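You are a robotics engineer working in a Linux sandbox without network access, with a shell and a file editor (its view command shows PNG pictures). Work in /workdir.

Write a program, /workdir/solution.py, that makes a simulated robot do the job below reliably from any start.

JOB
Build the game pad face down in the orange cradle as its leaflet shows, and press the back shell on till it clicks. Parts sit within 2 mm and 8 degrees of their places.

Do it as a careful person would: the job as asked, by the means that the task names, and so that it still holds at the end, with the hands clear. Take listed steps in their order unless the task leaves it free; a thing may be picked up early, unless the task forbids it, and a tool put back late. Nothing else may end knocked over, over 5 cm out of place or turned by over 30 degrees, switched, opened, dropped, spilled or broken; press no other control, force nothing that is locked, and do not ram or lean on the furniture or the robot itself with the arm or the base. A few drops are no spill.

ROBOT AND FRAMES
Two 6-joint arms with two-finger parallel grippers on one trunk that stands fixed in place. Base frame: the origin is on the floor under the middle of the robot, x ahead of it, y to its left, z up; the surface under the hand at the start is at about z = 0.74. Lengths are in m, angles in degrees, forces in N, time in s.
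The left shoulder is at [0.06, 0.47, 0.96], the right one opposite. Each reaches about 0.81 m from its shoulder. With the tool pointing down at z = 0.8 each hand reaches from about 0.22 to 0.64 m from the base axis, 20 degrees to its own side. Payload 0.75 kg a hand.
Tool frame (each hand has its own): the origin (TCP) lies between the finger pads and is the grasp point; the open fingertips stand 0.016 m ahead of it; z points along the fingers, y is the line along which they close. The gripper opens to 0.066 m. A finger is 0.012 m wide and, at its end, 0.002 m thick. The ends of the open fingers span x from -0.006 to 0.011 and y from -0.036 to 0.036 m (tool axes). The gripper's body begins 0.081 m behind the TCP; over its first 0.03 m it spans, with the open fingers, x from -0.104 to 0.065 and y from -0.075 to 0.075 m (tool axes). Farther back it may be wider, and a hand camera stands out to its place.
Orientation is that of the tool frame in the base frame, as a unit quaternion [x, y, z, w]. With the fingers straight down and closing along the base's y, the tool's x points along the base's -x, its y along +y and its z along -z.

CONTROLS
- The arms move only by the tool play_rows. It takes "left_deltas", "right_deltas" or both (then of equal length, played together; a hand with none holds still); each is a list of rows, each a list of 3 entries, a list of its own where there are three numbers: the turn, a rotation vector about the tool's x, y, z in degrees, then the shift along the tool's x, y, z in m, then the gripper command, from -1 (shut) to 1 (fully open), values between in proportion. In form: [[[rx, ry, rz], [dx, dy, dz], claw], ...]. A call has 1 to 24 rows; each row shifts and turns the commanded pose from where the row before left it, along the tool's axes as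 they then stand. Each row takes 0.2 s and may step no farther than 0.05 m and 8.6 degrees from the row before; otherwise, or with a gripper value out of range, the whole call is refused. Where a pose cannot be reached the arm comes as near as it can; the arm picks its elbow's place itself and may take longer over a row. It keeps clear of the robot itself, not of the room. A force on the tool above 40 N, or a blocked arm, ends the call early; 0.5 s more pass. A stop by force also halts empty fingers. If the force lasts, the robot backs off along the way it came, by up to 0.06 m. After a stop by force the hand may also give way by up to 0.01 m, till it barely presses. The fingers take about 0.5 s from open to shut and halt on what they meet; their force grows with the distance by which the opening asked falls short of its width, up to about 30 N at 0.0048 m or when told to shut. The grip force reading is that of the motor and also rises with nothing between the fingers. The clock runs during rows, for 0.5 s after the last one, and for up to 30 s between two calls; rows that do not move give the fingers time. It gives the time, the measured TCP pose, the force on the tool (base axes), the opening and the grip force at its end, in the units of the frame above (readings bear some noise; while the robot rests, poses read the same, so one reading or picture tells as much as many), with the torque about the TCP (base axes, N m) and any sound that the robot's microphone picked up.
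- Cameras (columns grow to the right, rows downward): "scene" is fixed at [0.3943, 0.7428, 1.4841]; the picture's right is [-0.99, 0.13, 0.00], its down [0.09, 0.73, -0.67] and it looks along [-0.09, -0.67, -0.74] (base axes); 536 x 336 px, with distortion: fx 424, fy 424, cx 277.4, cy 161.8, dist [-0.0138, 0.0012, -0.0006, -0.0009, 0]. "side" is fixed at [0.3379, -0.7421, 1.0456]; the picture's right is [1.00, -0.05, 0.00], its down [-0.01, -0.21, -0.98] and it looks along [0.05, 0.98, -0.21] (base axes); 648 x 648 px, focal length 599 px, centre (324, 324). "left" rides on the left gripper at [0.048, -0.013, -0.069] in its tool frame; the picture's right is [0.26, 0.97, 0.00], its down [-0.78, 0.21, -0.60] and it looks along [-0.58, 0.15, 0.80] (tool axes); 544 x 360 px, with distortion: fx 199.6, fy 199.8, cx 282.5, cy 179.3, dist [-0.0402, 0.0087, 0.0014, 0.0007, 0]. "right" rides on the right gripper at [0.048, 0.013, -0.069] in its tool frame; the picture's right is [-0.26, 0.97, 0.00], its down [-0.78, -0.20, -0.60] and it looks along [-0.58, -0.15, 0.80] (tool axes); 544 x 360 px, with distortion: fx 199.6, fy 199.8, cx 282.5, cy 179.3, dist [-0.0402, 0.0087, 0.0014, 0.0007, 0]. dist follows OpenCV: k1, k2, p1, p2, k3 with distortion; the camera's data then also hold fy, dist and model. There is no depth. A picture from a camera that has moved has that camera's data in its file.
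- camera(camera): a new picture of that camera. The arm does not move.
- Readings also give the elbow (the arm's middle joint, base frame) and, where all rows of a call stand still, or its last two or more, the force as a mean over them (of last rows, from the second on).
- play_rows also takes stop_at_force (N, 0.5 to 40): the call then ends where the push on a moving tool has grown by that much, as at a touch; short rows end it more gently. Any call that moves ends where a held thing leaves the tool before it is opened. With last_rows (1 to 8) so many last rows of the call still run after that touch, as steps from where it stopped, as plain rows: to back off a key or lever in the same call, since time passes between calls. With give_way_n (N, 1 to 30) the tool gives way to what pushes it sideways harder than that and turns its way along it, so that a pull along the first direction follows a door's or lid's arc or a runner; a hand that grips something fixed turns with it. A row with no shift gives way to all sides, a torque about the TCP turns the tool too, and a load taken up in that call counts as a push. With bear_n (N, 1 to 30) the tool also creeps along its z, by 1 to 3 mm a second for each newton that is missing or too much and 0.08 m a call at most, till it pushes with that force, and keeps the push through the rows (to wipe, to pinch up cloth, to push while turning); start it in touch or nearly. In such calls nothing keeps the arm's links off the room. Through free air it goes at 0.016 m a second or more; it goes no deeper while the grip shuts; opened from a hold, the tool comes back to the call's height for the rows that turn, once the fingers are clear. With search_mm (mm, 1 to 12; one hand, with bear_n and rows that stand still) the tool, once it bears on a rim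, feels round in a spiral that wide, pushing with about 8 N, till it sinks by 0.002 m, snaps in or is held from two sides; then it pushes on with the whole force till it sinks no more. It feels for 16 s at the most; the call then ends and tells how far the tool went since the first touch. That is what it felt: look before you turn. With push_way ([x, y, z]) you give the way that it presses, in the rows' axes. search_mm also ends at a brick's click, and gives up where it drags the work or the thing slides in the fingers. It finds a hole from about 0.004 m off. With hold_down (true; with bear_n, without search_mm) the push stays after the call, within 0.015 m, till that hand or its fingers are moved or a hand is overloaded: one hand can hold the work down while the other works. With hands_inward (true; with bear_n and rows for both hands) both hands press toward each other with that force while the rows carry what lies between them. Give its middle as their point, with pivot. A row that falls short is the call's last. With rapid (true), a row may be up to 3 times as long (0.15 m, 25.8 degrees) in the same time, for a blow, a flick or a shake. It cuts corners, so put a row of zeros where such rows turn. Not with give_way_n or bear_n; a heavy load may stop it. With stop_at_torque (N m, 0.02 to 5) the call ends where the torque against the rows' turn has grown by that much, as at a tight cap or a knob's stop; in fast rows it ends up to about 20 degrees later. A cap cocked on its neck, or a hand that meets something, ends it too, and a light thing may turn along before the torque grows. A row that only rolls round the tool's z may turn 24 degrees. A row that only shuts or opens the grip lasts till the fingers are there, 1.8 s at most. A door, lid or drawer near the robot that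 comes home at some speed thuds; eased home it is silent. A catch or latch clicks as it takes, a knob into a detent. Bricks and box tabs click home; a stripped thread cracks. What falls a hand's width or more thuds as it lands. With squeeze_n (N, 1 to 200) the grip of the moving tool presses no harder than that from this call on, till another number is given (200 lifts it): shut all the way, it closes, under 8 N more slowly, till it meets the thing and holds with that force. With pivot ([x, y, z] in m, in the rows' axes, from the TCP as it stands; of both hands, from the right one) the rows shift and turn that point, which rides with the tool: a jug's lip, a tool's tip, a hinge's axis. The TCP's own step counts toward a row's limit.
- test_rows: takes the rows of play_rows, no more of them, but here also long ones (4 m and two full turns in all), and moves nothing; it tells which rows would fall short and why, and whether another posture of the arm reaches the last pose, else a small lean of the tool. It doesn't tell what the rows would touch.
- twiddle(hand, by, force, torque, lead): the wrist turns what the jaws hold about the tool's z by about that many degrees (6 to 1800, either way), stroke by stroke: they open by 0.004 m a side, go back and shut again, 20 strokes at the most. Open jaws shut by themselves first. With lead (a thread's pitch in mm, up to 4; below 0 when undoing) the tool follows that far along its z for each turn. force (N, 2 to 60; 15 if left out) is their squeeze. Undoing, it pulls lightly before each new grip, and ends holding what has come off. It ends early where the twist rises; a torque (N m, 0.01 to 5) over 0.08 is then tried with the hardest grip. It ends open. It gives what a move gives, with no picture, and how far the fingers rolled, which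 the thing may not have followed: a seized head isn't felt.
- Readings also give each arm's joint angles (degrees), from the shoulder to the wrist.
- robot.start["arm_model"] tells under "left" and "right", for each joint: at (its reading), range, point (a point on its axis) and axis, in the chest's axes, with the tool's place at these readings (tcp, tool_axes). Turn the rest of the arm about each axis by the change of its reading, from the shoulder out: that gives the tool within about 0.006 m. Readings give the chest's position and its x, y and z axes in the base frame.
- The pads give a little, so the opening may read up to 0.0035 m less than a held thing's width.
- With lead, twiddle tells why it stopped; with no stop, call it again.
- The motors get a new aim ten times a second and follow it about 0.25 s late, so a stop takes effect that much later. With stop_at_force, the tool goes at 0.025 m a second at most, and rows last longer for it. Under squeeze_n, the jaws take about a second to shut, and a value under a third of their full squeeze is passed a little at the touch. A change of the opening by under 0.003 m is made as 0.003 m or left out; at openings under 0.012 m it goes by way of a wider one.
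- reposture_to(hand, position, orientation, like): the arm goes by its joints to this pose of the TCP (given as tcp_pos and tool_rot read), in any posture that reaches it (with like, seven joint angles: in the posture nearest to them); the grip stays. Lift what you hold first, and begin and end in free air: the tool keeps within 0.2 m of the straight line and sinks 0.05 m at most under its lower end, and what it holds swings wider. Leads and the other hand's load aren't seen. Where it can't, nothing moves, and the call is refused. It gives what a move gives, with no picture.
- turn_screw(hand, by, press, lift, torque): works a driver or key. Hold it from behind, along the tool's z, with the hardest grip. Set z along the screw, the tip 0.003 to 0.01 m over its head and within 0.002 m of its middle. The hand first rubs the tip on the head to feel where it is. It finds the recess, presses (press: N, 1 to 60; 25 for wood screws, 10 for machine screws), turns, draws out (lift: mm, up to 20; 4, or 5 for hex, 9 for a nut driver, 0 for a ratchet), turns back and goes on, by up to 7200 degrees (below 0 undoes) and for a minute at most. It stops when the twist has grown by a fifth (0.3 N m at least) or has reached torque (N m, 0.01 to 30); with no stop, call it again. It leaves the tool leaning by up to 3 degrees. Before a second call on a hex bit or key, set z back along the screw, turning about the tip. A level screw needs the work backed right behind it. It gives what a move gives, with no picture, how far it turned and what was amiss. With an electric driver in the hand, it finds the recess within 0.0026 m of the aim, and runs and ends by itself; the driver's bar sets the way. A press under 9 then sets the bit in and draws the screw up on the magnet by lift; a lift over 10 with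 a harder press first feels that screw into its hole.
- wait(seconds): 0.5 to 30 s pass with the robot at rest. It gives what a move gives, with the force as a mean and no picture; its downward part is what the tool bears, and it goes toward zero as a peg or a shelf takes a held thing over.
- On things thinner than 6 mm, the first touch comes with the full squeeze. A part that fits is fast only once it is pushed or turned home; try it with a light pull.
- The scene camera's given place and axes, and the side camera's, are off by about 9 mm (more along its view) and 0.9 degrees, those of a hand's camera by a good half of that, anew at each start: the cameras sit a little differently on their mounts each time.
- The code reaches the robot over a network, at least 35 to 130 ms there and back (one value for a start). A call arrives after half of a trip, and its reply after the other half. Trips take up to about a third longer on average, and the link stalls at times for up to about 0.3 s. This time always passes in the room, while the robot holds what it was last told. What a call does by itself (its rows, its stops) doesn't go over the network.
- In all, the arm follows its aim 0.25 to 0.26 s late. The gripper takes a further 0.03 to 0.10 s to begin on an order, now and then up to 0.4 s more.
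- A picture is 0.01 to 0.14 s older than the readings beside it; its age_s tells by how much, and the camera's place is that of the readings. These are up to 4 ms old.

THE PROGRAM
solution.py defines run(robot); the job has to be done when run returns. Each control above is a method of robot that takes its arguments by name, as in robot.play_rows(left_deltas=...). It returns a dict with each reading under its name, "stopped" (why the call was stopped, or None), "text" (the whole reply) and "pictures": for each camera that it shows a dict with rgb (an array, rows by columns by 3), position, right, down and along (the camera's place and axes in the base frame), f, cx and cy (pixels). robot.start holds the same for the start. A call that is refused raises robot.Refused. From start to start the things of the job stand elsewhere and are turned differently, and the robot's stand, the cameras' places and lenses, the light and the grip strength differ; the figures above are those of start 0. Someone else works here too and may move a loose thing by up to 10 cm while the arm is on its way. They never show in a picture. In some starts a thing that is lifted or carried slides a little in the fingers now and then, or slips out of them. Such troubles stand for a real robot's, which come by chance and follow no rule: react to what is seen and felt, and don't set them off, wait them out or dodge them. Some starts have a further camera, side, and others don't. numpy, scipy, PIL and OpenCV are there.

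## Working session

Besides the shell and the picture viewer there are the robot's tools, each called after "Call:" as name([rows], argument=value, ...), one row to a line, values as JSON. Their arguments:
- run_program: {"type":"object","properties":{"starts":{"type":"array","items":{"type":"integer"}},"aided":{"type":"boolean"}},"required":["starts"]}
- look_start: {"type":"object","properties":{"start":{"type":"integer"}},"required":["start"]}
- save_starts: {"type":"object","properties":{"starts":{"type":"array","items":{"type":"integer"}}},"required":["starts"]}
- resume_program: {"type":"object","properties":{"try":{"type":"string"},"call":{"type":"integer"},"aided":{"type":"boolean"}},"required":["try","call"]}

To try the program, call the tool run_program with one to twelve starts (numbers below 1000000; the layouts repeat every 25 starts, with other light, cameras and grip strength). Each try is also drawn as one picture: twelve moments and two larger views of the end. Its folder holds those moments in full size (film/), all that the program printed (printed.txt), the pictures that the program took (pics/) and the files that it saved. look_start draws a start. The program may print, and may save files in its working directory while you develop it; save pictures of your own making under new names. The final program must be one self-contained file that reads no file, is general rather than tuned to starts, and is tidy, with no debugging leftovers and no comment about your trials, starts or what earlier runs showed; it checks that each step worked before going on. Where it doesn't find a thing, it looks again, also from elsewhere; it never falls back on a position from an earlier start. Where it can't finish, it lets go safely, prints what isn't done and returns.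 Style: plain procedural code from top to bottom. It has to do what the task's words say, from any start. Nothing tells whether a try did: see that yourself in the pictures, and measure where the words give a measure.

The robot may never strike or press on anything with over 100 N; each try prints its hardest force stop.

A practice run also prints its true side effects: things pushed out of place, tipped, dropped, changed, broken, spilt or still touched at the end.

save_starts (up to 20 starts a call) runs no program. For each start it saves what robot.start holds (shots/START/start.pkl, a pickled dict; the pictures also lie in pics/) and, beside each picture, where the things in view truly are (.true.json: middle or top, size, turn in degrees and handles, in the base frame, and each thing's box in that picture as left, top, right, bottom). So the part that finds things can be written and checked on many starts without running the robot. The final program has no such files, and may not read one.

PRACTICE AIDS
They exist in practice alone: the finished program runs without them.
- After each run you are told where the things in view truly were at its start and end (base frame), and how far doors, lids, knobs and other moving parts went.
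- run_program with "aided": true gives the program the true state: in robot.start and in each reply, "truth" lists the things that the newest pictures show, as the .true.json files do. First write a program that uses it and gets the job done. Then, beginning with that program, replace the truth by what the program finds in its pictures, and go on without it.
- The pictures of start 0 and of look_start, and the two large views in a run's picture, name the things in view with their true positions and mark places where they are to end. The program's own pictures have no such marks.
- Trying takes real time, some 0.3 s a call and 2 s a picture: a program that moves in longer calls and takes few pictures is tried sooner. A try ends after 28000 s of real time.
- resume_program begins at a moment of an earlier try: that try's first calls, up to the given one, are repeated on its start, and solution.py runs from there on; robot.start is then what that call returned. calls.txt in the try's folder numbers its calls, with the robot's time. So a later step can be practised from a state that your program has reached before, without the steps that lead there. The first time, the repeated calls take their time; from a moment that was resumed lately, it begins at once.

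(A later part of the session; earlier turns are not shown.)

```bash
cd /workdir && cat src/f_seeing.py src/h_plan.py
```

```text
# ---------------------------------------------------------------- finding and following the parts in the pictures

MAP_CORNER, MAP_SIZE = np.array([0.04, -0.6]), np.array([800, 1200])
STUMP_HEIGHT = 0.008
FREE_MARGIN = 7
TARGET = 0


def camera_pose(picture):
    left, _, right = np.linalg.svd(np.c_[picture["right"], picture["down"], picture["along"]])
    return make_pose(left @ right, picture["position"])


def slid(view, pose, pixels, up):
    """The pose moved across the picture by so many pixels, level with where it was."""
    ray = rays(view, project(view, pose[:3, 3]) + pixels)
    return make_pose(pose[:3, :3], ray * (up @ pose[:3, 3]) / (up @ ray))


def calibrate_camera(arm, picture):
    """Learn from the open fingers how the camera sits on the hand, and from the mat how it sees colours."""
    view, mount = make_view(picture), inverse(forward(arm.hand, arm.q)) @ camera_pose(picture)
    mesh, up, guesses = finger_mesh(arm.opening), -mount[2, :3], []
    for depth in np.arange(-18, 19, 3) * MM:
        pose = shift(0, 0, depth) @ inverse(mount)
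        for reach in (60, 16):
            score, pixels = best_shift(view, [(FINGERS, mesh, pose)], FINGERS, up, reach)
            pose = slid(view, pose, pixels, np.array([0, 0, 1]))
        guesses.append((score, pose))
    doubt = adjoint(mount) @ variance(0.4, (4, 4, 8)) @ adjoint(mount).T
    fits = [fit_pose(view, [(FINGERS, mesh, pose)], FINGERS, up, pose, inverse(mount), doubt, WIDE_SEARCH)
            for _, pose in sorted(guesses, key=lambda guess: -guess[0])[:2]]
    fit = max(filter(None, fits), key=lambda fit: fit.quality)
    red, green, blue = view.image.transpose(2, 0, 1)
    mat = view.image[(green > 1.15 * red) & (green > 1.02 * blue) & (green > 60)]
    if fit.quality > arm.eye_quality and len(mat) > 10000:
        arm.eye, arm.eye_quality = fit.pose, fit.quality
        arm.gains = np.float32(PAINT["mat"] / np.median(mat, axis=0))
    note("eye", arm.hand, fit.share, fit.quality, arm.gains)  #dev


def tone(colours):
    """Colours on a scale on which light and shade count for little."""
    logs = np.log(np.maximum(np.float32(colours), 0) + 12)
    return logs - 0.75 * logs.mean(axis=-1, keepdims=True)


def unlike(view, paint):
    return np.linalg.norm(view.tones - tone(PAINT[paint]), axis=2)


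def look(job, arm):
    """A new picture from a hand's camera."""
    picture = job.robot.camera(camera=arm.hand)["pictures"][arm.hand]
    if arm.eye_quality < 0.5 and arm.opening > 0.06 and not load_of(job, arm):
        calibrate_camera(arm, picture)
    view = make_view(picture)
    view.image *= arm.gains
    view.arm, view.fingers = arm, (FINGERS, finger_mesh(arm.opening), arm.eye)
    view.tones = tone(cv2.GaussianBlur(view.image, (0, 0), 1.2)[::FINE, ::FINE])
    view.hidden = grow(render(view, [view.fingers], np.zeros(2), view.size, 1 / FINE).face > 0, 3)
    view.mat = (unlike(view, "mat") < 0.14) & ~view.hidden
    return view


def load_of(job, arm):
    return next((part for part in job.parts if part.parent is arm), None)


def world_in(view):
    """Pose of the base frame in the camera."""
    return view.arm.eye @ inverse(where(view.arm))


def on_map(view, mask, height):
    """Which cells of the map, taken at this height over the table, lie in a mask of the picture."""
    pose = world_in(view) @ shift(*MAP_CORNER, TABLE_Z + height)
    lens = np.array([[view.focal, 0, view.centre[0]], [0, view.focal, view.centre[1]], [0, 0, FINE]])
    to_picture = lens @ np.c_[pose[:3, 1] * MM, pose[:3, 0] * MM, pose[:3, 3]]
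    steep = rays(view, FINE * np.indices(mask.shape)[::-1].transpose(1, 2, 0)) @ pose[:3, 2] < -0.45
    return cv2.warpPerspective(np.uint8(mask & steep), to_picture, tuple(MAP_SIZE[::-1]),
                               flags=cv2.WARP_INVERSE_MAP | cv2.INTER_NEAREST) > 0


def covered_by(view, parts):
    """The pixels that show these parts, as far as their places are known."""
    bodies = [(TARGET, part.mesh, world_in(view) @ where(part)) for part in parts if part.pose is not None]
    return grow(render(view, bodies, np.zeros(2), view.size, 1 / FINE).face > 0, 1)


def note_mat(job, view):
    """Mark on the map where a picture shows bare mat, and where it does so with a safe margin."""
    bare = on_map(view, view.mat, 0)
    job.bare |= bare
    job.free |= ~grow(cv2.medianBlur(np.uint8(~bare), 3), FREE_MARGIN)


def note_stumps(job, view):
    """Mark on the map the rests and holders that a close picture shows."""
    strange = (view.tones[..., 1] - view.tones[..., 0] < 0.09) & ~view.hidden & ~grow(covered_by(view, job.parts), 1)
    job.stumps |= on_map(view, strange, STUMP_HEIGHT - MM)
    job.stumps &= ~on_map(view, view.mat, MM)
    note_mat(job, view)


def scenery(job, view, part, pose):
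    """The bodies to draw for a part at this pose in the camera: itself, the fingers and its neighbours."""
    def cone(thing, at):
        distance = norm(at[:3, 3])
        return at[:3, 3] / distance, np.arcsin(min(1, (norm(thing.size) / 2 + 0.012) / distance))

    bodies, camera = [(TARGET, part.mesh, pose), view.fingers], world_in(view)
    axis, width = cone(part, pose)
    for other in job.parts:
        if other is not part and other.pose is not None:
            at = camera @ where(other)
            other_axis, other_width = cone(other, at)
            if axis @ other_axis > np.cos(width + other_width):
                bodies.append((TARGET + 1, other.mesh, at))
    return bodies


def believable(fit, share):
    return fit is not None and fit.share > share and fit.count >= 10 and fit.tint < 0.06


def take_in(job, view, part, fit):
    """Correct the filter by a fit. Blur distorts a small thing, so its distance and its turn count for less."""
    pose, matrix = relative(job, view.arm, part)
    surprise, middle = to_twist(inverse(view.arm.eye @ pose) @ fit.pose), shift(0, 0, part.size[2] / 2)
    sight = inverse(fit.pose @ middle)[:3, 3]
    pixels = part.size.max() * view.focal / norm(sight)
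    blur = 1.2 / pixels + (13 / pixels) ** 2
    noise = variance(0.05 + 35 * blur, 0.7 * norm(sight))
    noise[3:, 3:] += np.outer(sight, sight) * blur ** 2
    correct(job, matrix, fit.information, fit.information @ surprise + fit.pull,
            adjoint(middle) @ noise @ adjoint(middle).T)


def track(job, view, part, share=0.62):
    """Fit a part near where it is expected, and correct the filter by it. False if it isn't seen there."""
    pose, matrix = relative(job, view.arm, part)
    pose, up = view.arm.eye @ pose, world_in(view)[:3, 2]
    if pose[2, 3] < 0.02:
        return False
    doubt = 4 * matrix @ job.doubt @ matrix.T + variance(0.5, 0.5)
    bodies = scenery(job, view, part, pose)
    reach = np.clip(np.sqrt(np.trace(doubt[3:, 3:])) * view.focal / pose[2, 3], 8, 80)
    fit = fit_pose(view, bodies, TARGET, up, pose, pose, doubt, CLOSE_SEARCH) if reach < 14 else None
    if not believable(fit, 0.78):
        guess = slid(view, pose, best_shift(view, bodies, TARGET, up, reach)[1], up)
        wide = fit_pose(view, bodies, TARGET, up, guess, pose, doubt, WIDE_SEARCH)
        fit = max(filter(None, (fit, wide)), key=lambda fit: fit.quality, default=None)
    note_fit("track", job, view, part, fit, pose)  #dev
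    if not believable(fit, share):
        return False
    surprise = to_twist(inverse(pose) @ fit.pose)
    if surprise @ np.linalg.solve(doubt, surprise) > 12:
        return False
    take_in(job, view, part, fit)
    return True


def patches(job, view, part):
    """Patches on the mat of a part's colour and about its size, the likeliest first, as poses on the table."""
    distance, colour = unlike(view, part.paint), tone(PAINT[part.paint])
    taken = covered_by(view, [other for other in job.parts if other is not part and not part.upset])
    mask = (distance < unlike(view, "mat")) & (distance < 0.2 + 0.4 * norm(colour - colour.mean()))
    count, labels, stats, _ = cv2.connectedComponentsWithStats(np.uint8(mask & ~view.hidden & ~taken))
    camera, found = inverse(world_in(view)), []
    for label in 1 + np.flatnonzero(stats[1:, cv2.CC_STAT_AREA] >= 10):
        blob = labels == label
        ways = rays(view, FINE * np.argwhere(blob)[:, ::-1]) @ camera[:3, :3].T
        if ways[:, 2].max() > -0.15:
            continue
        points = camera[:2, 3] + ways[:, :2] * (TABLE_Z + 0.01 - camera[2, 3]) / ways[:, 2:]
        (x, y), sides, angle = cv2.minAreaRect(np.float32(points))
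        misfit = norm(np.log((np.sort(sides) + 0.004) / (np.sort(part.size[:2]) + 0.004)))
        if misfit < 0.7 and 0.17 < x < 0.76 and abs(y) < 0.52:
            rim = grow(blob, 5) & ~grow(blob, 2) & ~view.hidden
            surround = np.sum((view.mat | taken)[rim]) / (rim.sum() + 1)
            if surround > 0.3:
                pose = shift(x, y, TABLE_Z) @ rot("z", angle + 90 * (sides[1] > sides[0]))
                found.append((misfit + 3 * np.median(distance[blob]) - surround, pose))
    return [pose for _, pose in sorted(found, key=lambda entry: entry[0])]


def resting_poses(part):
    """The ways a part may lie at a spot, as (pose over the spot, doubt in the spot's axes)."""
    period = 360 // part.turns
    if part.kind == "key":
        turns = range(0, period, 15)
    else:
        turns = [base + extra for base in range(0, period, 90 if part.kind == "pad" else 180) for extra in (-7, 0, 7)]
    if part.kind not in ("pad", "board"):
        return [(rot("z", turn), variance((0.05, 0.05, 15), (15, 15, 0.05))) for turn in turns]
    leans = [("x", 0), ("x", 16), ("x", -16)] + [("y", 16), ("y", -16)] * (part.kind == "pad")
    return [(shift(0, 0, 0.006) @ rot("z", turn) @ rot(*lean), variance((8, 8, 15), (15, 15, 4)))
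            for turn in turns for lean in leans]


def recognise(job, view, part, spot):
    """Try each way the part may lie at a spot on the table, and adopt the best if the picture bears it out."""
    camera, hand = world_in(view), sensitivity(job, view.arm)
    up, others, guesses = camera[:3, 2], scenery(job, view, part, camera @ spot)[1:], []
    if (camera @ spot)[2, 3] < 0.03:
        return False
    reach = (0.008 + 0.15 * part.size[0]) * view.focal / (camera @ spot)[2, 3]
    for resting, doubt in resting_poses(part):
        pose, turn = camera @ spot @ resting, adjoint(inverse(resting))
        score, pixels = best_shift(view, [(TARGET, part.mesh, pose)] + others, TARGET, up, reach)
        guesses.append((score, slid(view, pose, pixels, up), turn @ doubt @ turn.T))
    best = None
    for _, pose, doubt in sorted(guesses, key=lambda guess: -guess[0])[:3]:
        sway = adjoint(inverse(pose) @ view.arm.eye) @ hand
        fit = fit_pose(view, [(TARGET, part.mesh, pose)] + others, TARGET, up, pose, pose,
                       doubt + sway @ job.doubt @ sway.T, WIDE_SEARCH)
        note_fit("recognise", job, view, part, fit, pose)  #dev
        if believable(fit, 0.6 if part.kind == "board" else 0.68) and (best is None or fit.quality > best[0].quality):
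            best = fit, pose, doubt
    if best is None:
        return False
    fit, pose, doubt = best
    sway, surprise = adjoint(inverse(pose) @ view.arm.eye) @ hand, to_twist(inverse(pose) @ fit.pose)
    if surprise @ np.linalg.solve(doubt + sway @ job.doubt @ sway.T, surprise) > 20:
        doubt = variance(10, 10)
    suppose(job, part, inverse(camera) @ pose, doubt)
    take_in(job, view, part, fit)
    part.sure = norm(fit.pose[:3, 3]) < 0.19
    return True


def discover(job, view, part):
    """Look for a part anywhere in a picture, except where it was twice sought in vain."""
    spots = [spot for spot in patches(job, view, part)
             if sum(norm(spot[:2, 3] - place) < 0.02 for place in part.missed) < 2]
    return any(recognise(job, view, part, spot) for spot in spots[:3])


# ---------------------------------------------------------------- choosing a hand and a grasp

LEANS = (0, 10, -10, 19, -19, 27, -27, 34, -34, 40, -40, 46, -46)
WIDEST, TAKING_GAPE, LEAVING_GAPE = 0.066, 0.008, 0.004


def tip_height(pose):
    """Height of the lower corner of the fingertips."""
    return float(apply(pose, [FINGERTIP * (0, 0, 1), FINGERTIP * (2, 0, 1)])[:, 2].min())


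def grasps_of(part):
    """Ways to hold a part: the tool's pose in the part's frame, the width gripped, and how awkward it is."""
    grasps = []
    for (x, y, z, turn, width), lean in product(part.grips, LEANS):
        off_centre = (x / 35) ** 2 + ((y - part.grips[0][1]) / 12) ** 2 * (turn % 180 == 90)
        pose = (shift(x * MM, y * MM, z * MM) @ rot("z", turn) @ rot("y", lean) @ DOWN
                @ shift(*((0, 0, part.bite * MM) - FINGERTIP)))
        hidden_stem = (part.name == "direction key") * min(max(lean + 10, 0) / 7, 3)
        grasps.append(SimpleNamespace(pose=shift(0, 0, max(0, part.floor * MM - tip_height(pose))) @ pose, width=width * MM,
                                      cost=(lean / 28) ** 2 + off_centre + hidden_stem))
    return grasps


def obstacles(job, part):
    """Height maps: of what is known, of that with a margin, and of a heap on all that isn't seen to be bare mat."""
    stumps = cv2.morphologyEx(np.uint8(job.stumps), cv2.MORPH_OPEN, np.ones((3, 3), np.uint8))
    known = np.maximum(height_map(job, part), np.float32(TABLE_Z + STUMP_HEIGHT * stumps))
    unknown = ~job.bare & (widened(height_map(job), 5) < TABLE_Z + MM)
    depth = cv2.distanceTransform(np.uint8(unknown), cv2.DIST_L2, 3)
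    return widened(known, 1), widened(known, 4), widened(TABLE_Z + np.minimum(2 * MM * depth, 0.2), 4)


def strain(arm, pose, points, maps):
    """How near a tool pose comes to the arm's limits and to obstacles; infinite if it can't be taken."""
    q = joints_for(arm.hand, pose)
    room = np.minimum(np.minimum(q, q - arm.errors[:6]) - JOINT_LOW, JOINT_HIGH - q + arm.errors[:6])
    if room.min() < 0:
        return np.inf
    points = apply(pose, points)
    hard, near, heap = (-clearance(heights, points) - 2 * MM for heights in maps)
    stand = np.hypot(*np.maximum(points[:, ::2] - (STAND_FRONT, STAND_TOP), 0).T).min()
    if hard > 0.01 or stand < 0.004:
        return np.inf
    return float(np.maximum(0, 1 - room / (10, 10, 35, 50, 25, 15)) ** 2 @ (1, 1, 5, 1, 2, 1) + max(0, 5 - stand / 0.003)
                 + (hard > 0) * (12 + 3 * hard / MM) + np.clip(near / 0.004, 0, 2) + np.clip(heap / 0.01, 0, 3))


def likeness(a, b):
    """1 for equal tool poses, falling toward 0 as they differ."""
    return np.exp(-(angle_between(a, b) / 30) ** 2 - (norm(a[:3, 3] - b[:3, 3]) / 0.015) ** 2)


def alike_turns(part):
    return [rot("z", turn) for turn in np.arange(part.turns) * 360 / part.turns]


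def strains_at(job, part, pose, grasps, gape, maps):
    """Strain of each arm, with each grasp, at each of the part's equivalent turns."""
    turned = [pose @ turn for turn in alike_turns(part)]
    points = {width: hand_points(min(width + gape, WIDEST)) for width in {grasp.width for grasp in grasps}}
    return np.array([[[strain(arm, at @ grasp.pose, points[grasp.width], maps) for at in turned] for grasp in grasps]
                     for arm in job.arms])


def base_of(job, part):
    return job.cradle if part is job.shell else job.shell


def free_spots(job, part, yaws):
    """Poses on the bare mat with room for a part and the fingers round it."""
    others = height_map(job, part) > TABLE_Z + MM
    own = (height_map(job) > TABLE_Z + MM) & ~others & (part.kind in ("shell", "lid", "key")) & (part.parent is None)
    free = (job.free | grow(own, 2 * FREE_MARGIN + 2)) & ~grow(others, FREE_MARGIN)
    room = (cv2.distanceTransform(np.uint8(free), cv2.DIST_L2, 3) + FREE_MARGIN) * MM
    spine = np.outer(np.linspace(-0.5, 0.5, 9), (abs(part.size[0] - part.size[1]), 0, 0))
    spots = [shift(x, y, TABLE_Z) @ rot("z", yaw)
             for x, y, yaw in product(np.arange(0.24, 0.58, 0.012), np.arange(-0.3, 0.3, 0.012), yaws)]
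    return [spot for spot in spots if room[cells(apply(spot, spine))].min() > part.size[1] / 2 + 0.013]


def make_plan(job, part):
    """The hand and grasp that take a part to its seat or, if no one grasp does that well, to a spot in between."""
    grasps, maps, start = grasps_of(part), obstacles(job, part), where(part)
    seat = where(base_of(job, part)) @ shift(0, 0, part.let_go * MM) @ part.seat
    awkward = np.array([grasp.cost for grasp in grasps])
    taking = strains_at(job, part, start, grasps, TAKING_GAPE, maps)
    for index in zip(*np.nonzero(taking < np.inf)):
        arm, pose = job.arms[index[0]], start @ rot("z", index[2] * 360 / part.turns) @ grasps[index[1]].pose
        taking[index] += (0.3 * arm.parked + 0.5 * np.sqrt(angle_between(where(arm), pose) / 180)
                          + 3 * sum(likeness(pose, failed) for failed in job.failed))
    first, last = taking.min(axis=2) + awkward, strains_at(job, part, seat, grasps, LEAVING_GAPE, maps).min(axis=2)
    best, best_spot = first + last, None
    if best.min() > first.min() + (last + awkward).min() + 4:
        shoulders = [SHOULDER[HANDS[np.argmin(costs.min(axis=1))]][:2] for costs in (first, last + awkward)]
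        yaws = [yaw_of(seat)] if part.turns > 2 else [yaw_of(seat) + extra for extra in (0, 45, -45, 90)]
        tried = []
        for spot in sorted(free_spots(job, part, yaws), key=lambda spot: 0.1 * norm(spot[:2, 3] - start[:2, 3])
                           + max(abs(norm(spot[:2, 3] - shoulder) - 0.5) for shoulder in shoulders)):
            if len(tried) < 16 and all(norm(spot[:3, 3] - other[:3, 3]) > 0.035 or angle_between(spot, other) > 1
                                       for other in tried):
                tried.append(spot)
                between = strains_at(job, part, spot, grasps, TAKING_GAPE, maps).min(axis=2)
                costs = first + between + (between + last + awkward).min() + 3
                if costs.min() < best.min():
                    best, best_spot = costs, spot
    if best.min() == np.inf:
        return None
    hand, choice = np.unravel_index(best.argmin(), best.shape)
    grasp, turn = grasps[choice], alike_turns(part)[taking[hand, choice].argmin()]
    note("plan", part.name, HANDS[hand], part.grips[choice // len(LEANS)], "lean", LEANS[choice % len(LEANS)], "cost", best.min(), "spot", None if best_spot is None else best_spot[:2, 3], "q", joints_for(HANDS[hand], start @ turn @ grasp.pose).round())  #dev
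    return SimpleNamespace(arm=job.arms[hand], grasp=turn @ grasp.pose, width=grasp.width, spot=best_spot,
                           cost=best.min())
```

```bash
cd /workdir && cat src/g_moving.py exp/devhooks.py tools/build.py tools/sum.py tools/n.sh
```

```text
# ---------------------------------------------------------------- what the hands must keep clear of

STAND_FRONT, STAND_TOP = 0.175, 0.835


def hand_points(opening):
    """Points on the fingers and on the gripper's body, with its cameras, in the tool's frame."""
    points = [[(x, y, -73) for x in (-35, 0, 35) for y in np.linspace(-78, 78, 7)],
              [(x, y, z) for x, z in ((66, -73), (52, -62), (-70, -84), (-106, -92), (-106, -150), (0, -200))
               for y in (-25, 0, 25)]]
    for side in (1, -1):
        rings = [at_height(*level) for level in finger_levels(opening, side)]
        rings += [rings[-1] + share * (rings[-2] - rings[-1]) for share in (0.1, 0.2, 0.35, 0.5, 0.75)]
        points += rings + [(ring + np.roll(ring, 1, axis=0))[::2] / 2 for ring in rings]
    return np.vstack(points) * MM


def cells(points):
    return tuple(np.clip(np.rint((points[:, :2] - MAP_CORNER) / MM), 0, MAP_SIZE - 1).astype(int).T)


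def height_map(job, without=None):
    """How high the robot's stand and the known parts reach over each square millimetre."""
    heights = np.full(MAP_SIZE, TABLE_Z, np.float32)
    heights[:int((STAND_FRONT - MAP_CORNER[0]) / MM)] = STAND_TOP
    lens = SimpleNamespace(focal=10 / MM, centre=np.array([110, 110]))
    for part in job.parts:
        if part.pose is not None and part is not without:
            row, column = np.clip(np.ravel(cells(where(part)[None, :3, 3])), 110, MAP_SIZE - 110)
            above = shift(*(MAP_CORNER + (row * MM, column * MM)), TABLE_Z + 10) @ rot("z", -90) @ DOWN
            near = render(lens, [(TARGET, part.mesh, inverse(above) @ where(part))], np.zeros(2), (220, 220)).near
            window = heights[row - 110:row + 110, column - 110:column + 110]
            np.maximum(window, TABLE_Z + 10 - 1 / np.maximum(near, 0.1), out=window)
    return heights


def widened(heights, millimetres):
    return cv2.dilate(heights, np.ones((2 * millimetres + 1,) * 2, np.uint8))


def clearance(heights, points):
    return float(np.min(points[:, 2] - heights[cells(points)]))


# ---------------------------------------------------------------- moving the arms

# A joint stays put until its command leads it by sag + friction. Per joint (degrees): a constant, the sag per
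# load, the friction, and the friction per load. These are refined with every move. GIVE: how soft each one is.
LEAD = np.array([[0, 0, 0.22, 0], [0, -1.2, 0.2, 0.5], [0, -1.2, 0.15, 0.4],
                 [0, -8, 0.17, 0], [0, -8, 0.2, 0], [0, 0, 0.27, 0]], float)
LEAD_DOUBT = np.array([[0.05, 0, 0.1, 0], [0.2, 0.3, 0.1, 0.2], [0.2, 0.4, 0.1, 0.2],
                       [0.2, 6, 0.1, 2], [0.2, 6, 0.1, 2], [0.1, 0, 0.1, 0]])
GIVE = np.array([1, 1, 1, 5, 5, 5])
COMMAND_SCATTER = twist_scale(0.17, 0.5)
UP = np.array([0.0, 0.0, 1.0])
PARK = {"left": shift(0.3, 0.42, 1.0) @ DOWN, "right": shift(0.3, -0.42, 1.0) @ DOWN}


def read_pose(reply, hand):
    return make_pose(Rotation.from_quat(reply[hand + "_tool_rot"]).as_matrix(), reply[hand + "_tcp_pos"])


def take_readings(job, reply):
    job.reply = reply
    for arm in job.arms:
        arm_moved(job, arm, joints_for(arm.hand, read_pose(reply, arm.hand)))
        arm.opening = reply[arm.hand + "_gripper_width"]


def row_between(start, end, claw):
    step = to_twist(inverse(start) @ end)
    return [np.degrees(step[:3]).round(2).tolist(), step[3:].round(4).tolist(), claw]


def play(job, arm, poses, **options):
    """Take the arm's command through these poses. False if the robot cut the move short."""
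    rows = []
    for pose in poses:
        while True:
            step = to_twist(inverse(arm.command) @ pose)
            pieces = np.ceil(max(np.degrees(norm(step[:3])) / 8.5, norm(step[3:]) / 0.049, 1))
            rows.append(row_between(np.eye(4), from_twist(step / pieces), arm.claw))
            arm.command = arm.command @ from_twist(np.r_[np.radians(rows[-1][0]), rows[-1][1]])
            if pieces == 1:
                break
    for first in range(0, len(rows), 24):
        take_readings(job, job.robot.play_rows(**{arm.hand + "_deltas": rows[first:first + 24]}, **options))
        if job.reply["stopped"] or "out of reach" in job.reply["text"]:
            note("STOP", job.reply["stopped"])  #dev
            arm.command, arm.in_step = forward(arm.hand, arm.q + friction(arm, arm.q)[0]), False
            return False
    return True


def friction(arm, q):
    """For each joint the lead of the command at which it hangs slack, and the further lead at which it moves."""
    loads = gravity_loads(q)
    return arm.lead[:, 0] + arm.lead[:, 1] * loads, np.maximum(arm.lead[:, 2] + arm.lead[:, 3] * np.abs(loads), 0.05)


def joint_slopes(arm, q):
    return slopes_of(lambda angles: forward(arm.hand, angles), q)


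def learn_friction(arm, ways):
    """Refine the arm's leads from where it has come to rest, its joints having last turned these ways (-1 to 1)."""
    loads = gravity_loads(arm.q)
    terms = (np.eye(6)[..., None] * np.c_[np.ones(6), loads, ways, ways * np.abs(loads)]).reshape(6, -1)
    scatter = np.linalg.inv(joint_slopes(arm, arm.q)) * COMMAND_SCATTER
    noise = scatter @ scatter.T + np.diag((0.04 + friction(arm, arm.q)[1] * (1.08 - np.abs(ways))) ** 2)
    arm.lead_doubt[::4, ::4] += np.eye(6) * (0.01 + 0.01 * min(norm(arm.q - arm.learnt_at), 10)) ** 2
    shared = arm.lead_doubt @ terms.T
    gain = shared @ np.linalg.inv(terms @ shared + noise)
    miss = joints_for(arm.hand, arm.command) - arm.q - terms @ arm.lead.ravel()
    note_lead(arm, ways, miss)  #dev
    arm.lead += (gain @ miss).reshape(6, 4) / max(1, np.abs(miss).max())
    arm.lead_doubt -= gain @ shared.T
    arm.learnt_at = arm.q


def get_in_step(job, arm):
    """In free air, give the arm an absolute command, so that the program knows what it is aiming at."""
    pose = forward(arm.hand, arm.q + friction(arm, arm.q)[0])
    try:
        take_readings(job, job.robot.reposture_to(hand=arm.hand, position=pose[:3, 3].tolist(),
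                                                  orientation=Rotation.from_matrix(pose[:3, :3]).as_quat().tolist()))
    except job.robot.Refused:
        return
    arm.command, arm.in_step = pose, True


def claw_for(opening):
    return float(np.clip(opening / 0.033 - 1, -1, 1))


def set_jaws(job, arm, opening, squeeze=200):
    arm.claw = claw_for(opening)
    play(job, arm, [arm.command], squeeze_n=squeeze)


def route(job, arm, goal, margin):
    """Tool poses, a row apart, that lead to the goal with this margin over everything on the way."""
    load, start = load_of(job, arm), where(arm)
    heights, points = widened(height_map(job, load), 12), hand_points(arm.opening)
    if load:
        points = np.vstack([points, apply(load.pose, np.vstack([load.mesh.start, load.mesh.middle]))])
    angles = np.linspace(joints_for(arm.hand, start), joints_for(arm.hand, goal), 41)
    wrists = np.linspace(apply(start, (0, 0, -HAND_LENGTH)), apply(goal, (0, 0, -HAND_LENGTH)), 41)
    poses = [make_pose(forward(arm.hand, q)[:3, :3], wrist) @ shift(0, 0, HAND_LENGTH) for q, wrist in zip(angles, wrists)]
    places = np.array([pose[:2, 3] for pose in poses])
    needed = np.array([max(0, margin - clearance(heights, apply(pose, points))) for pose in poses])
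    lifts = np.max(needed - 0.5 * np.linalg.norm(places - places[:, None], axis=2), axis=1)
    poses = ([shift(0, 0, lift) @ start for lift in np.arange(0, lifts[0], 0.002)]
             + [shift(0, 0, lift) @ pose for lift, pose in zip(lifts, poses)]
             + [shift(0, 0, lift) @ goal for lift in np.arange(0, lifts[-1], 0.002)[::-1]])
    effort = np.cumsum([0] + [max(angle_between(a, b) / 7.5, norm(a[:3, 3] - b[:3, 3]) / 0.035, 1e-6)
                              for a, b in zip(poses, poses[1:])])
    pace = np.cumsum([0.25, 0.6] + [1] * int(np.ceil(max(effort[-1] - 1.7, 0))) + [0.6, 0.25])
    stops = np.minimum(np.interp(pace / pace[-1] * effort[-1], effort, np.arange(len(poses))), len(poses) - 1.000001)
    return [poses[int(stop)] @ from_twist(stop % 1 * to_twist(inverse(poses[int(stop)]) @ poses[int(stop) + 1]))
            for stop in stops]


def travel(job, arm, goal):
    """Move through free air to a tool pose, after parking the other arm. False if it doesn't get there."""
    for other in job.arms:
        if other is not arm and not other.parked and goal is not PARK[arm.hand]:
            travel(job, other, PARK[other.hand])
    for margin in (0.02, 0.045):
        if not arm.in_step:
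            low = clearance(height_map(job, load_of(job, arm)), apply(where(arm), hand_points(arm.opening)))
            if low < 0.04:
                play(job, arm, [shift(0, 0, lift) @ arm.command for lift in (0.01, 0.025, 0.04)])
            get_in_step(job, arm)
        path = np.array([arm.q] + [motor_angles(arm, pose) for pose in route(job, arm, goal, margin)])
        commands = []
        for q, step in zip(path[1:], np.diff(path, axis=0)):
            slack, band = friction(arm, q)
            commands.append(forward(arm.hand, q + slack + band * np.tanh(step / 0.05)))
        arrived = play(job, arm, commands + commands[-1:])
        arm.parked = arrived and goal is PARK[arm.hand]
        if arrived:
            learn_friction(arm, np.tanh((path[-1] - path[-2]) / 0.3))
            return True
    return False


def make_gauge(frame, degrees, millimetres):
    """Matrix that gives a twist of the tool a length over 1 where this frame in it strays by more than these."""
    return adjoint(inverse(frame)) / twist_scale(degrees, millimetres)[:, None]


def nudge(job, arm, goal, touching=False):
    """One short, straight move. Gives how far (mm) the fingertips have stayed above the goal."""
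    wanted = motor_angles(arm, goal)
    slopes, (slack, band), step = joint_slopes(arm, wanted), friction(arm, wanted), wanted - arm.q
    length = max(norm(slopes[3:] @ step) / 0.012, np.degrees(norm(slopes[:3] @ step)) / 4)
    shares = np.sin(np.linspace(0, np.pi / 2, int(1.5 * length) + 2)) if length > 0.25 else [1]
    ways = np.tanh(1.5 * step / np.linalg.norm(np.linalg.inv(slopes) * COMMAND_SCATTER, axis=1))
    play(job, arm, [forward(arm.hand, wanted + slack + ways * band + (share - 1) * step) for share in shares])
    short = (apply(where(arm), FINGERTIP) - apply(goal, FINGERTIP))[2] / MM
    if arm.in_step and not touching and short < 2:
        learn_friction(arm, ways)
    note("  nudge", step, "miss", (apply(where(arm), FINGERTIP) - apply(goal, FINGERTIP)) * 1e3)  #dev
    return short


def settle(job, arm, goal, gauge, tries):
    """Nudge the tool until it is at the goal, as near as the gauge asks. False if something holds it up."""
    held_up = 0
    for done in range(tries):
        if norm(gauge @ to_twist(inverse(goal) @ where(arm))) < 1 + 0.5 * done / tries:
            break
        held_up = held_up + 1 if nudge(job, arm, goal) > 2.5 else 0
        if held_up == 2 or not arm.in_step:
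            return False
    return True



def rub(job, arm, goal):
    """Slide toward a tool pose while pressing down lightly and swinging from side to side."""
    fall = -(where(arm)[:3, :3] @ joint_slopes(arm, arm.q)[3:])[2]
    press, (slack, band) = GIVE * fall * 2.5 * MM / (GIVE * fall @ fall), friction(arm, arm.q)
    path = np.linspace(arm.q, motor_angles(arm, goal), 9)
    path[1::2, 0] += np.degrees(1.7 * MM / norm(goal[:2, 3] - SHOULDER[arm.hand][:2])) * np.array([1, -1, 1, -1])
    ways, commands = np.sign(press), []
    for q, step in zip(path[1:], np.diff(path, axis=0)):
        ways = np.clip(ways + step / 0.01, -1, 1)
        commands.append(forward(arm.hand, q + slack + press + band * ways))
    play(job, arm, commands)


import pickle as _pickle, time as _time, os as _os, traceback as _tb
np.set_printoptions(precision=2, suppress=True, linewidth=200)
DEV = SimpleNamespace(calls=[], notes=[], leads=[], fits=[], replay=False, hook=None, job=None)
_U = np.array([57.296] * 3 + [1e3] * 3)
def note(*a):
    s = f"[{len(DEV.calls)}] " + " ".join(f"{x:.2f}" if isinstance(x, (float, np.floating)) else str(x) for x in a)
    DEV.notes.append(s)
def note_fit(what, job, view, part, fit, pose):
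    if DEV.hook: DEV.hook(what, job, view, part, fit, pose)
    if fit is None: return note("  " + what, part.name, "none")
    note("  " + what, part.name, f"s{fit.share:.2f} q{fit.quality:.2f} n{fit.count} t{fit.tint:.2f} d{norm(fit.pose[:3, 3]):.2f}", to_twist(inverse(pose) @ fit.pose) * _U)
    DEV.fits.append(dict(call=len(DEV.calls), what=what, name=part.name, hand=view.arm.hand, q=view.arm.q, eye=view.arm.eye, held=getattr(load_of(job, view.arm), 'name', None), fit=vars(fit), prior=pose, opening=view.arm.opening, gains=view.arm.gains, world=world_in(view), others={p.name: where(p) for p in job.parts if p.pose is not None}))
def note_lead(arm, step, miss):
    DEV.leads.append((arm.hand, arm.q, joints_for(arm.hand, arm.command), step, miss, len(DEV.calls)))
RESUME = None
def _truth(part):
    n = {'circuit board': 'pad circuit board'}.get(part.name, 'menu key' if 'menu key' in part.name else 'pad button' if part.name.endswith('button') else part.name)
    T = [t for t in (DEV.calls[-1][2].get('truth') or []) if t['name'] == n] if DEV.calls and not isinstance(DEV.calls[-1][2], str) else []
    return min(T, key=lambda t: norm(t['centre'] - where(part)[:3, 3])) if T and part.pose is not None else None
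def truth_of(part):
    t = _truth(part)
    return f"TRUE {[round(x * 1e3) for x in t['centre']]} y{t['yaw']:.0f} t{t['tilt']}" if t else ""
def true_done(part):
    t = _truth(part)
    return bool(t) and t['foot_top_z'][0] < .7535 + (part.seat[2, 3] if part.kind != 'shell' else 0) and t['tilt'] < 8 and t['foot_top_z'][0] > .745
def checkpoint(job, part):
    note("=====", part.name, "t", job.reply["time_s"])
    if not DEV.replay:
        d = dict(vars(job)); d.pop("robot"); d["reply"] = dict(job.reply); d["bare"] = np.packbits(job.bare)
        _pickle.dump(d, open(f"ck_{job.parts.index(part) if 0 else [p.name for p in job.parts].index(part.name)}.pkl", "wb"))
def resumed(robot):
    if RESUME is None: return None
    d = _pickle.loads(RESUME); d["bare"] = np.unpackbits(d["bare"]).reshape(MAP_SIZE) > 0
    DEV.job = SimpleNamespace(robot=robot, **d)
    for p, n in zip(DEV.job.parts, make_parts()):
        for k, v in vars(n).items():
            if k in KINDS[n.kind] or k == "grips" or not hasattr(p, k) or k == "mesh" and p.kind != "shell": setattr(p, k, v)
    return DEV.job
class _Rec:
    def __init__(s, robot): s.r = robot; s.start = robot.start; s.Refused = robot.Refused
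    def __getattr__(s, name):
        def f(**kw):
            try: r = getattr(s.r, name)(**kw)
            except s.r.Refused as e:
                DEV.calls.append((name, kw, str(e))); note("REFUSED", name, e); raise
            c = dict(r)
            if c.get('pictures'): c['pictures'] = {k: {**p, 'rgb': cv2.imencode('.png', p['rgb'])[1]} for k, p in c['pictures'].items()}
            DEV.calls.append((name, kw, c))
            odd = [l for l in r.get('text', '').split('\n') if name != 'camera' and 'every row' not in l and not l.startswith(('time_s', 'left', 'right', 'chest', 'stops so far'))]
            if odd: note("TEXT", name, " | ".join(odd)[:300])
            return r
        return f
_run = run
def run(robot):
    t = _time.time(); c = _time.process_time()
    try: _run(_Rec(robot))
    except Exception:
        note(_tb.format_exc()); raise
    finally:
        if not DEV.replay:
            note("real", _time.time() - t, "cpu", _time.process_time() - c)
            open('notes.txt', 'w').write("\n".join(DEV.notes) + "\n")
            _pickle.dump(dict(start=dict(robot.start), calls=DEV.calls, leads=DEV.leads, fits=DEV.fits, resume=RESUME), open('log.pkl', 'wb'))
import glob,sys,re
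def build(final=False,extra=()):
    s="\n\n".join(open(f).read().strip('\n')+"\n" for f in sorted(glob.glob('/workdir/src/*.py'))+list(extra))
    if final: return "".join(l for l in s.splitlines(True) if not l.rstrip().endswith('#dev'))
    return s+open('/workdir/exp/devhooks.py').read()
if __name__=='__main__':
    s=build('final' in sys.argv,[a for a in sys.argv[1:] if a.endswith('.py')])
    for a in sys.argv[1:]:
        if a.endswith('.pkl'):
            import zlib,base64,pickle,os
            b=open(a,'rb').read();s+=f"import zlib,base64\nRESUME=zlib.decompress(base64.b64decode({base64.b64encode(zlib.compress(b))}))\n"
            t=pickle.loads(b)['reply']['time_s'];L=[l.split() for l in open(os.path.dirname(a)+'/calls.txt') if l[0].isdigit()]
            i=min(range(len(L)),key=lambda i:abs(float(L[i][1])-t)+10*(L[i][3]=='camera'))
            while i+1<len(L) and L[i+1][3]=='camera': i+=1
            print('resume at call',L[i])
    compile(s,'solution.py','exec')
    open('/workdir/solution.py','w').write(s);print(s.count('\n'),'lines')
import sys,glob,re
for d in sorted(glob.glob(f'/workdir/runs/{sys.argv[1]}*'),key=lambda d:int(d.split('start')[1])):
    try: T=open(d+'/notes.txt').read()
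    except: print(d,'no notes');continue
    o=[]
    for s in re.split(r'(?=^\[\d+\] =====)',T,flags=re.M):
        L=s.strip().split('\n');m=re.match(r'\[(\d+)\] ===== (.*) t',L[0]);name=''.join(w[:3] for w in m[2].split()[::2]) if m else 'survey'
        ev=''
        for l in L:
            n=re.match(r'\[(\d+)\]',l);n=n[1] if n else ''
            for k,c in (('] closed','c'),('] put down','D'),('at gate','g'),('  rub','r'),('SLIPPED','s'),('LOST',f'<LOST{n}>'),('STOP None',f'<reach{n}>'),('FAILED PICK',f'<nopick{n}>'),('MOVED',f'<moved{n}>'),('REFUSED',f'<ref{n}>'),('PRESS','p'),('Traceback','<CRASH>'),('EVENT',f'<{l.split("EVENT")[-1].strip()[:14]} {n}>')):
                if k in l: ev+=c
            if 'STOP' in l and 'STOP None' not in l: ev+=f'<force{n}>'
            if 'RESULT' in l and ' True' not in l: ev+=f'<no{n}>'
            if 'heard' in l: ev+='('+l.split('heard:')[1].strip()[:12]+')'
        if ev!='cg' and ev: o.append(f"{name}@{m[1] if m else 0}:{ev}")
    r=re.search(r"RINGS \((.*?)\)",T)
    print(d.split('/')[-1],''.join(w[1] for w in r[1].split()) if r else '',' '.join(o),'|',L[-1])
#!/bin/bash
# n.sh RUN_startS from to [grep -vE pattern]
awk -F'[][]' -v a=$2 -v b=$3 '$2>=a && $2<=b' /workdir/runs/$1/notes.txt | grep -vE "${4:-^$}" | tr -s ' ' | sed 's/\[ /[/g; s/ \]/]/g' | cut -c1-${5:-170}
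```

```bash
cd /workdir && export OMP_NUM_THREADS=1 OPENBLAS_NUM_THREADS=1 && python tools/sum.py 019; cat tools/see.py tools/ed.py tools/off.py tools/call.py; ls runs/019_start6 runs/019_start6/film; df -h /workdir | tail -1; du -sh runs
```

```text
019_start1 otwp firkey@41:cgr seckey@67:cgrr pur@199:cgr menpad@227:cssg dirpad@251:cssgr butpad@276:cgr bac@337:cgrrrrr<no363>p(snap)p | [375] real 535.88 cpu 66.53
019_start5 otwp fro@16:cgrrr dir@93:cgr ora@120:cgr tea@145:cgrrrr whi@178:cgrrrr dirpad@256:cDcg cir@327:csg bac@385:cgrrrrrp(snap)p | [422] real 612.93 cpu 77.63
019_start6 otwp fro@16:c<reach27><reach29>sg firkey@44:cgrrr seckey@73:cgrrrr ora@126:cgr tea@155:cgrrr pur@208:cg<force227> menpad@233:csDcsssgrrrr butpad@316:cssg | [478] real 667.39 cpu 110.05
019_start7 otwp fro@16:cDcg cir@329:cgrr bac@375:cgpp(snap)p | [405] real 551.03 cpu 83.58
019_start9 otwp fro@16:cgrrrrr firkey@46:cgrrrr seckey@81:cDcgrr dir@131:csgrrrrrgrrrrrgrrrrrgrrrrrgrrrrrgrrrrrDcg dirpad@377:cDcgrrrrrgrrrrrgrrrrrg butpad@456:csgrrr cir@487:cDcgr bac@530:csg<no553>p(snap)p | [565] real 831.47 cpu 98.99
019_start10 otwp fro@16:cgrrr firkey@43:cgr seckey@72:csg dir@98:csg ora@122:cgrrr menpad@233:csDcssg cir@325:cDcg bac@365:cg<no387>p(snap)p | [398] real 560.94 cpu 81.24
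019_start11 otwp fro@16:cgr ora@120:cgrrr pur@201:csgrrrr menpad@229:csssgrrr dirpad@255:cDcg butpad@301:csssgrrrrr bac@362:csg<no384>p(snap)p | [396] real 578.93 cpu 79.85
019_start12 otwp dir@93:cgr ora@120:cgrrrrr tea@152:cgr whi@181:cgrrr pur@211:cgrrrrr<force240> menpad@246:csDcssgrrrrr butpad@322:cgr bac@371:cgrrrrrgrrrrr<no408>pp(snap)p | [421] real 711.24 cpu 73.79
# see.py RUN out cols width item... ; item = call[:name[:mode]]  mode: r raw, p prior, f fit (default), add m<N> for margin
exec(open('/workdir/tools/off.py').read())
d,out,cols,w=sys.argv[1],sys.argv[2],int(sys.argv[3]),int(sys.argv[4])
L=pickle.load(open(glob.glob(f'/workdir/runs/{d}*/log.pkl')[0] if '_' not in d else f'/workdir/runs/{d}/log.pkl','rb'))
P={p.name:p for p in make_parts()};ims=[];lab=[]
for it in sys.argv[5:]:
    a=it.split(':');c=int(a[0]);name=a[1].replace('_',' ') if len(a)>1 else '';mode=a[2] if len(a)>2 else 'f'
    while L['calls'][c-1][0]!='camera': c+=1
    pic=dict(next(iter(L['calls'][c-1][2]['pictures'].values())));pic['rgb']=cv2.imdecode(pic['rgb'],1);v=make_view(pic)
    F=[f for f in L['fits'] if f['call']==c and name and name in f['name']]
    gam=.5 if 'g' in mode else .7
    if not F: ims.append((255*(np.clip(v.image,0,255)/255)**gam).astype('u1')[:,:,::-1].copy());lab.append(str(c));continue
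    f=max(F,key=lambda f:f['fit']['quality']) if 'p' not in mode else F[0]
    B=[(0,P[f['name']].mesh,f['prior'] if 'p' in mode else f['fit']['pose']),(FINGERS,finger_mesh(f['opening']),f['eye'])]+[(1,P[n].mesh,f['world']@T) for n,T in f['others'].items() if n!=f['name']]
    m=int(mode.split('m')[1]) if 'm' in mode else 24
    if 'r' in mode:
        cc,s=window_for(v,B,0,m);ims.append(cv2.resize((255*(np.clip(cut_out(v,cc,s),0,255)/255)**gam).astype('u1')[:,:,::-1],None,fx=3,fy=3,interpolation=cv2.INTER_CUBIC))
    else: ims.append(overlay(v,B,0,m,gam))
    lab.append(f"{c} {f['name'][:12]} s{f['fit']['share']:.2f}")
sheet(ims,out,cols,w,lab)
def sub(path, *pairs):
    path='/workdir/'+path;s=open(path).read()
    for a,b in zip(pairs[::2],pairs[1::2]):
        assert a in s, (path,a)
        s=s.replace(a,b)
    open(path,'w').write(s)
def put(path, name, new):
    "replace the top-level function of that name"
    import re
    path='/workdir/'+path;s=open(path).read();a=s.index('\ndef '+name+'(')+1;m=re.compile(r'\n\n\n(?=\S)').search(s,a);b=m.end() if m else len(s)
    open(path,'w').write(s[:a]+(new.strip('\n')+'\n\n\n' if new else '')+s[b:])
import sys,pickle,time,json,glob
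sys.path.insert(0,'/workdir/tools')
import build as _b, truth as _t
_src=_b.build();open('/tmp/sol.py','w').write(_src)
exec(compile(_src,'/tmp/sol.py','exec'))
DEV.replay=True
def overlay(view,bodies,owner=None,margin=20,gam=.7):
    c,s=window_for(view,bodies,owner,margin) if owner is not None else (np.zeros(2,int),view.size)
    z=4 if s.max()<150 else 2 if s.max()<400 else 1
    d=render(view,bodies,c,s,z);im=np.clip(cut_out(view,c,s),0,255)
    im=cv2.resize((255*(im/255)**gam).astype('u1'),None,fx=z,fy=z,interpolation=cv2.INTER_CUBIC)
    n=d.normal[d.face];pa=d.paint[d.face];e=np.zeros(d.face.shape,bool)
    e[1:]|=(np.abs(n[1:]-n[:-1]).sum(2)>.62)|(pa[1:]!=pa[:-1])|(np.abs(d.near[1:]-d.near[:-1])>.3);e[:,1:]|=(np.abs(n[:,1:]-n[:,:-1]).sum(2)>.62)|(pa[:,1:]!=pa[:,:-1])|(np.abs(d.near[:,1:]-d.near[:,:-1])>.3)
    im[e]=im[e]*.45+np.array([255,0,0])*.55
    return im[:,:,::-1].copy()
def sheet(ims,out,cols,w,labels=None):
    h=int(w*np.median([i.shape[0]/i.shape[1] for i in ims]));o=[]
    for n,i in enumerate(ims):
        k=min(w/i.shape[1],h/i.shape[0]);i=cv2.resize(i,None,fx=k,fy=k,interpolation=cv2.INTER_AREA if k<1 else cv2.INTER_LINEAR)[:h,:w]
        o.append(np.pad(i,((0,h-i.shape[0]),(0,w-i.shape[1]),(0,0))))
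        if labels: cv2.putText(o[-1],str(labels[n]),(2,12),0,.42,(0,255,255),1)
    while len(o)%cols:o.append(o[0]*0)
    cv2.imwrite(out,np.vstack([np.hstack(o[i:i+cols]) for i in range(0,len(o),cols)]))
class Stop(BaseException): pass
class Replay:
    class Refused(Exception): pass
    def __init__(s,d,upto=10**9):
        s.L=pickle.load(open(glob.glob(f'/workdir/runs/{d}*/log.pkl')[0] if '_' not in d else f'/workdir/runs/{d}/log.pkl','rb'));s.start=s.L['start'];s.i=0;s.upto=upto
        globals()['RESUME']=s.L.get('resume')
        DEV.calls.clear();DEV.notes.clear();DEV.fits.clear();DEV.leads.clear()
    def __getattr__(s,name):
        def f(**kw):
            if s.i>=min(s.upto,len(s.L['calls'])): raise Stop('end')
            n,k,r=s.L['calls'][s.i];s.i+=1
            if n!=name: raise Stop(f'diverged at {s.i}: {n} vs {name}')
            if isinstance(r,str): raise s.Refused(r)
            r=dict(r)
            if r.get('pictures'): r['pictures']={k:{**p,'rgb':cv2.imdecode(p['rgb'],1)} for k,p in r['pictures'].items()}
            return r
        return f
def replay(d,upto=10**9):
    try: run(Replay(d,upto))
    except Stop as e:
        if 'end' not in str(e): print(e)
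    return DEV.job
import pickle,sys
L=pickle.load(open(f'/workdir/runs/{sys.argv[1]}/log.pkl','rb'))
for c in sys.argv[2:]:
    n,k,r=L['calls'][int(c)-1];h='left' if 'left_deltas' in k or k.get('hand')=='left' else 'right'
    print(c,n,{a:(len(b) if 'delta' in a else b) for a,b in k.items()},r if isinstance(r,str) else ' | '.join(l for l in r['text'].split('\n') if not l.startswith(('time','chest','left_' if h=='right' else 'right_',h+'_moment',h+'_tool',h+'_elbow',h+'_gripper_f')))[:520])
runs/019_start6:
calls.txt
ck_1.pkl
ck_10.pkl
ck_11.pkl
ck_12.pkl
ck_2.pkl
ck_3.pkl
ck_4.pkl
ck_5.pkl
ck_6.pkl
ck_7.pkl
ck_8.pkl
ck_9.pkl
film
film.png
log.pkl
notes.txt
pics
printed.txt
solution.py

runs/019_start6/film:
00_0s.png
01_41s.png
02_67s.png
03_102s.png
04_130s.png
05_183s.png
06_231s.png
07_319s.png
08_395s.png
09_544s.png
10_641s.png
11_730s.png
/dev/vda        252G  3.9G   78G   5% /
2.2G	runs
```

View /workdir/start0/pics/000_scene.png

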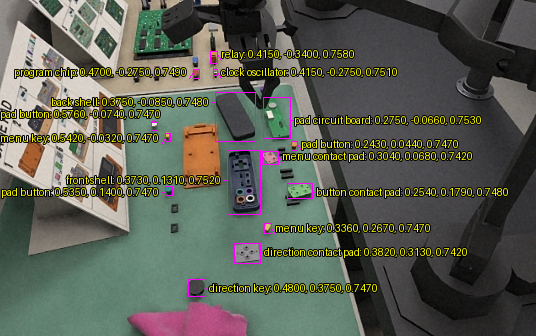

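```bash
cd /workdir && export OMP_NUM_THREADS=1 OPENBLAS_NUM_THREADS=1 && tools/n.sh 019_start6 338 372 'nudge' 170 | head -60; python tools/see.py 019_start6 /tmp/a.png 2 600 343:circuit:r 343:circuit
```

```text
[340] track front shell s0.84 q0.60 n811 t0.03 d0.14 [0.23 -0.18 -0.11 0.39 -0.05 -0.]
[340] track button contact pad s0.96 q0.71 n600 t0.00 d0.14 [0.1 0.5 -0.26 0.34 -0.46 0.85]
[340] RESULT button contact pad True [0.09 0.43 -0.23 -0.01 -0.04 0.2] TRUE [462, -20, 765] y-90 t0
[340] ===== circuit board t 484.70
[340] plan circuit board right (0, 11, 7, 90, 27.8) lean -10 cost 0.51 spot None q [57. 25. 119. -16. 32. 70.]
[343] recognise circuit board s0.58 q0.34 n566 t0.00 d0.13 [-0.61 0.28 -0.04 -0.26 -0.28 2.14]
[343] recognise circuit board s0.58 q0.34 n579 t0.00 d0.13 [-16.53 0.3 -0.06 -0.24 0.31 2.12]
[343] recognise circuit board s0.58 q0.34 n572 t0.00 d0.13 [-16.52 -0.63 -7.01 -1.34 -2.15 2.84]
[343] recognise circuit board s0.58 q0.34 n567 t0.00 d0.13 [-0.64 0.28 -0.03 -1.34 -0.58 2.14]
[343] recognise circuit board s0.58 q0.34 n577 t0.00 d0.13 [-16.53 0.3 -0.05 -1.31 0.02 2.2]
[343] recognise circuit board s0.58 q0.34 n573 t0.00 d0.13 [-16.5 -0.64 -7.01 -1.92 -1.07 2.52]
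[345] track cradle s0.92 q0.65 n218 t0.01 d0.39 [0.49 -0.19 -0.05 0.36 0.4 -0.05]
[345] track back shell s1.00 q0.90 n269 t0.02 d0.35 [0.07 -0.24 -0.23 0.28 0.68 1.94]
[347] track cradle s0.89 q0.55 n326 t0.01 d0.38 [0.06 0.18 -0.02 -1.29 -0.07 0.8]
[347] track back shell s1.00 q0.39 n243 t0.02 d0.34 [0.06 0.24 -0.13 -1. 0.62 3.75]
[349] track cradle s0.92 q0.57 n414 t0.01 d0.35 [0.01 -0.3 0.18 0.37 0.69 -0.51]
[349] track back shell s0.76 q0.22 n128 t0.02 d0.33 [0.1 -0.04 -0. -0.1 -0.56 1.19]
[352] track cradle s0.91 q0.68 n145 t0.01 d0.44 [0.22 0.04 0.5 0.94 -0.93 -1.21]
[352] track back shell s1.00 q0.88 n91 t0.02 d0.44 [-0.33 0.42 -0.02 0.03 1.07 0.62]
[352] recognise circuit board s0.92 q0.45 n341 t0.01 d0.46 [0.23 0.05 0.02 -1.47 -0.55 2.11]
[352] recognise circuit board s0.92 q0.46 n342 t0.01 d0.46 [16.07 -0.14 0.05 -0.46 1.76 1.21]
[352] recognise circuit board s0.92 q0.45 n343 t0.01 d0.46 [-15.74 -0.07 0.12 -0.77 -1.72 1.45]
[352] plan circuit board right (0, 11, 7, 90, 27.8) lean -10 cost 0.85 spot None q [57. 25. 119. -16. 32. 70.]
[356] recognise circuit board s0.57 q0.34 n575 t0.00 d0.13 [-0.68 0.12 -0.17 -0.29 0.08 2.16]
[356] recognise circuit board s0.57 q0.34 n575 t0.00 d0.13 [-16.64 0.1 -0.18 -0.28 0.67 2.06]
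[356] recognise circuit board s0.57 q0.34 n571 t0.00 d0.13 [-16.61 -0.84 -7.14 -1.29 -1.78 2.76]
[358] track cradle s0.88 q0.61 n208 t0.01 d0.39 [0.64 0.16 -0.22 -0.46 0.74 -0.54]
[358] track back shell s1.00 q0.90 n263 t0.02 d0.35 [0.04 -0.27 -0.13 0.31 0.42 1.51]
[360] track cradle s0.88 q0.52 n326 t0.01 d0.38 [0.18 0.22 0.05 -1.01 0.2 0.58]
[360] track back shell s1.00 q0.40 n241 t0.02 d0.34 [-0.05 0.22 0.06 -1.22 0.49 3.47]
[362] track cradle s0.97 q0.62 n419 t0.01 d0.35 [0.21 -0.36 -0.03 0.47 -0.03 0.]
[362] track back shell s0.66 q0.22 n109 t0.02 d0.33 [0.11 -0.07 -0.08 -0.02 -0.4 1.51]
[365] track cradle s0.89 q0.59 n139 t0.01 d0.44 [0.16 0.01 -0.17 -0.04 -0.35 -0.41]
[365] track back shell s1.00 q0.90 n95 t0.02 d0.45 [-0.29 0.43 0.11 -0.39 0.18 0.4]
[367] track cradle s0.97 q0.63 n96 t0.01 d0.44 [0.17 -0.25 0.22 1.02 -0.46 -0.91]
[367] track back shell s1.00 q0.92 n343 t0.02 d0.47 [-0.17 -0.33 -0.02 -0.03 0.31 -0.14]
[367] recognise circuit board s0.96 q0.45 n172 t0.01 d0.50 [-16.54 -0.2 -0.2 3.25 -2.94 3.52]
[367] recognise circuit board s0.97 q0.49 n173 t0.01 d0.50 [-16.7 -0.94 -7.26 1.99 -2.95 4.2]
[367] recognise circuit board s0.96 q0.46 n172 t0.01 d0.50 [-0.81 -0.16 -0.39 4.51 -1.83 2.55]
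[367] plan circuit board right (0, 11, 7, 90, 27.8) lean -10 cost 0.83 spot None q [56. 25. 119. -15. 32. 69.]
[371] recognise circuit board s0.58 q0.33 n587 t0.00 d0.13 [-0.46 0.28 0.01 -0.86 0.52 1.97]
[371] recognise circuit board s0.58 q0.33 n589 t0.00 d0.13 [-16.41 0.3 -0.02 -1.2 -0.18 2.08]
[371] recognise circuit board s0.56 q0.33 n563 t0.00 d0.13 [-16.38 -0.64 -6.97 -1.79 -1.24 2.42]
```

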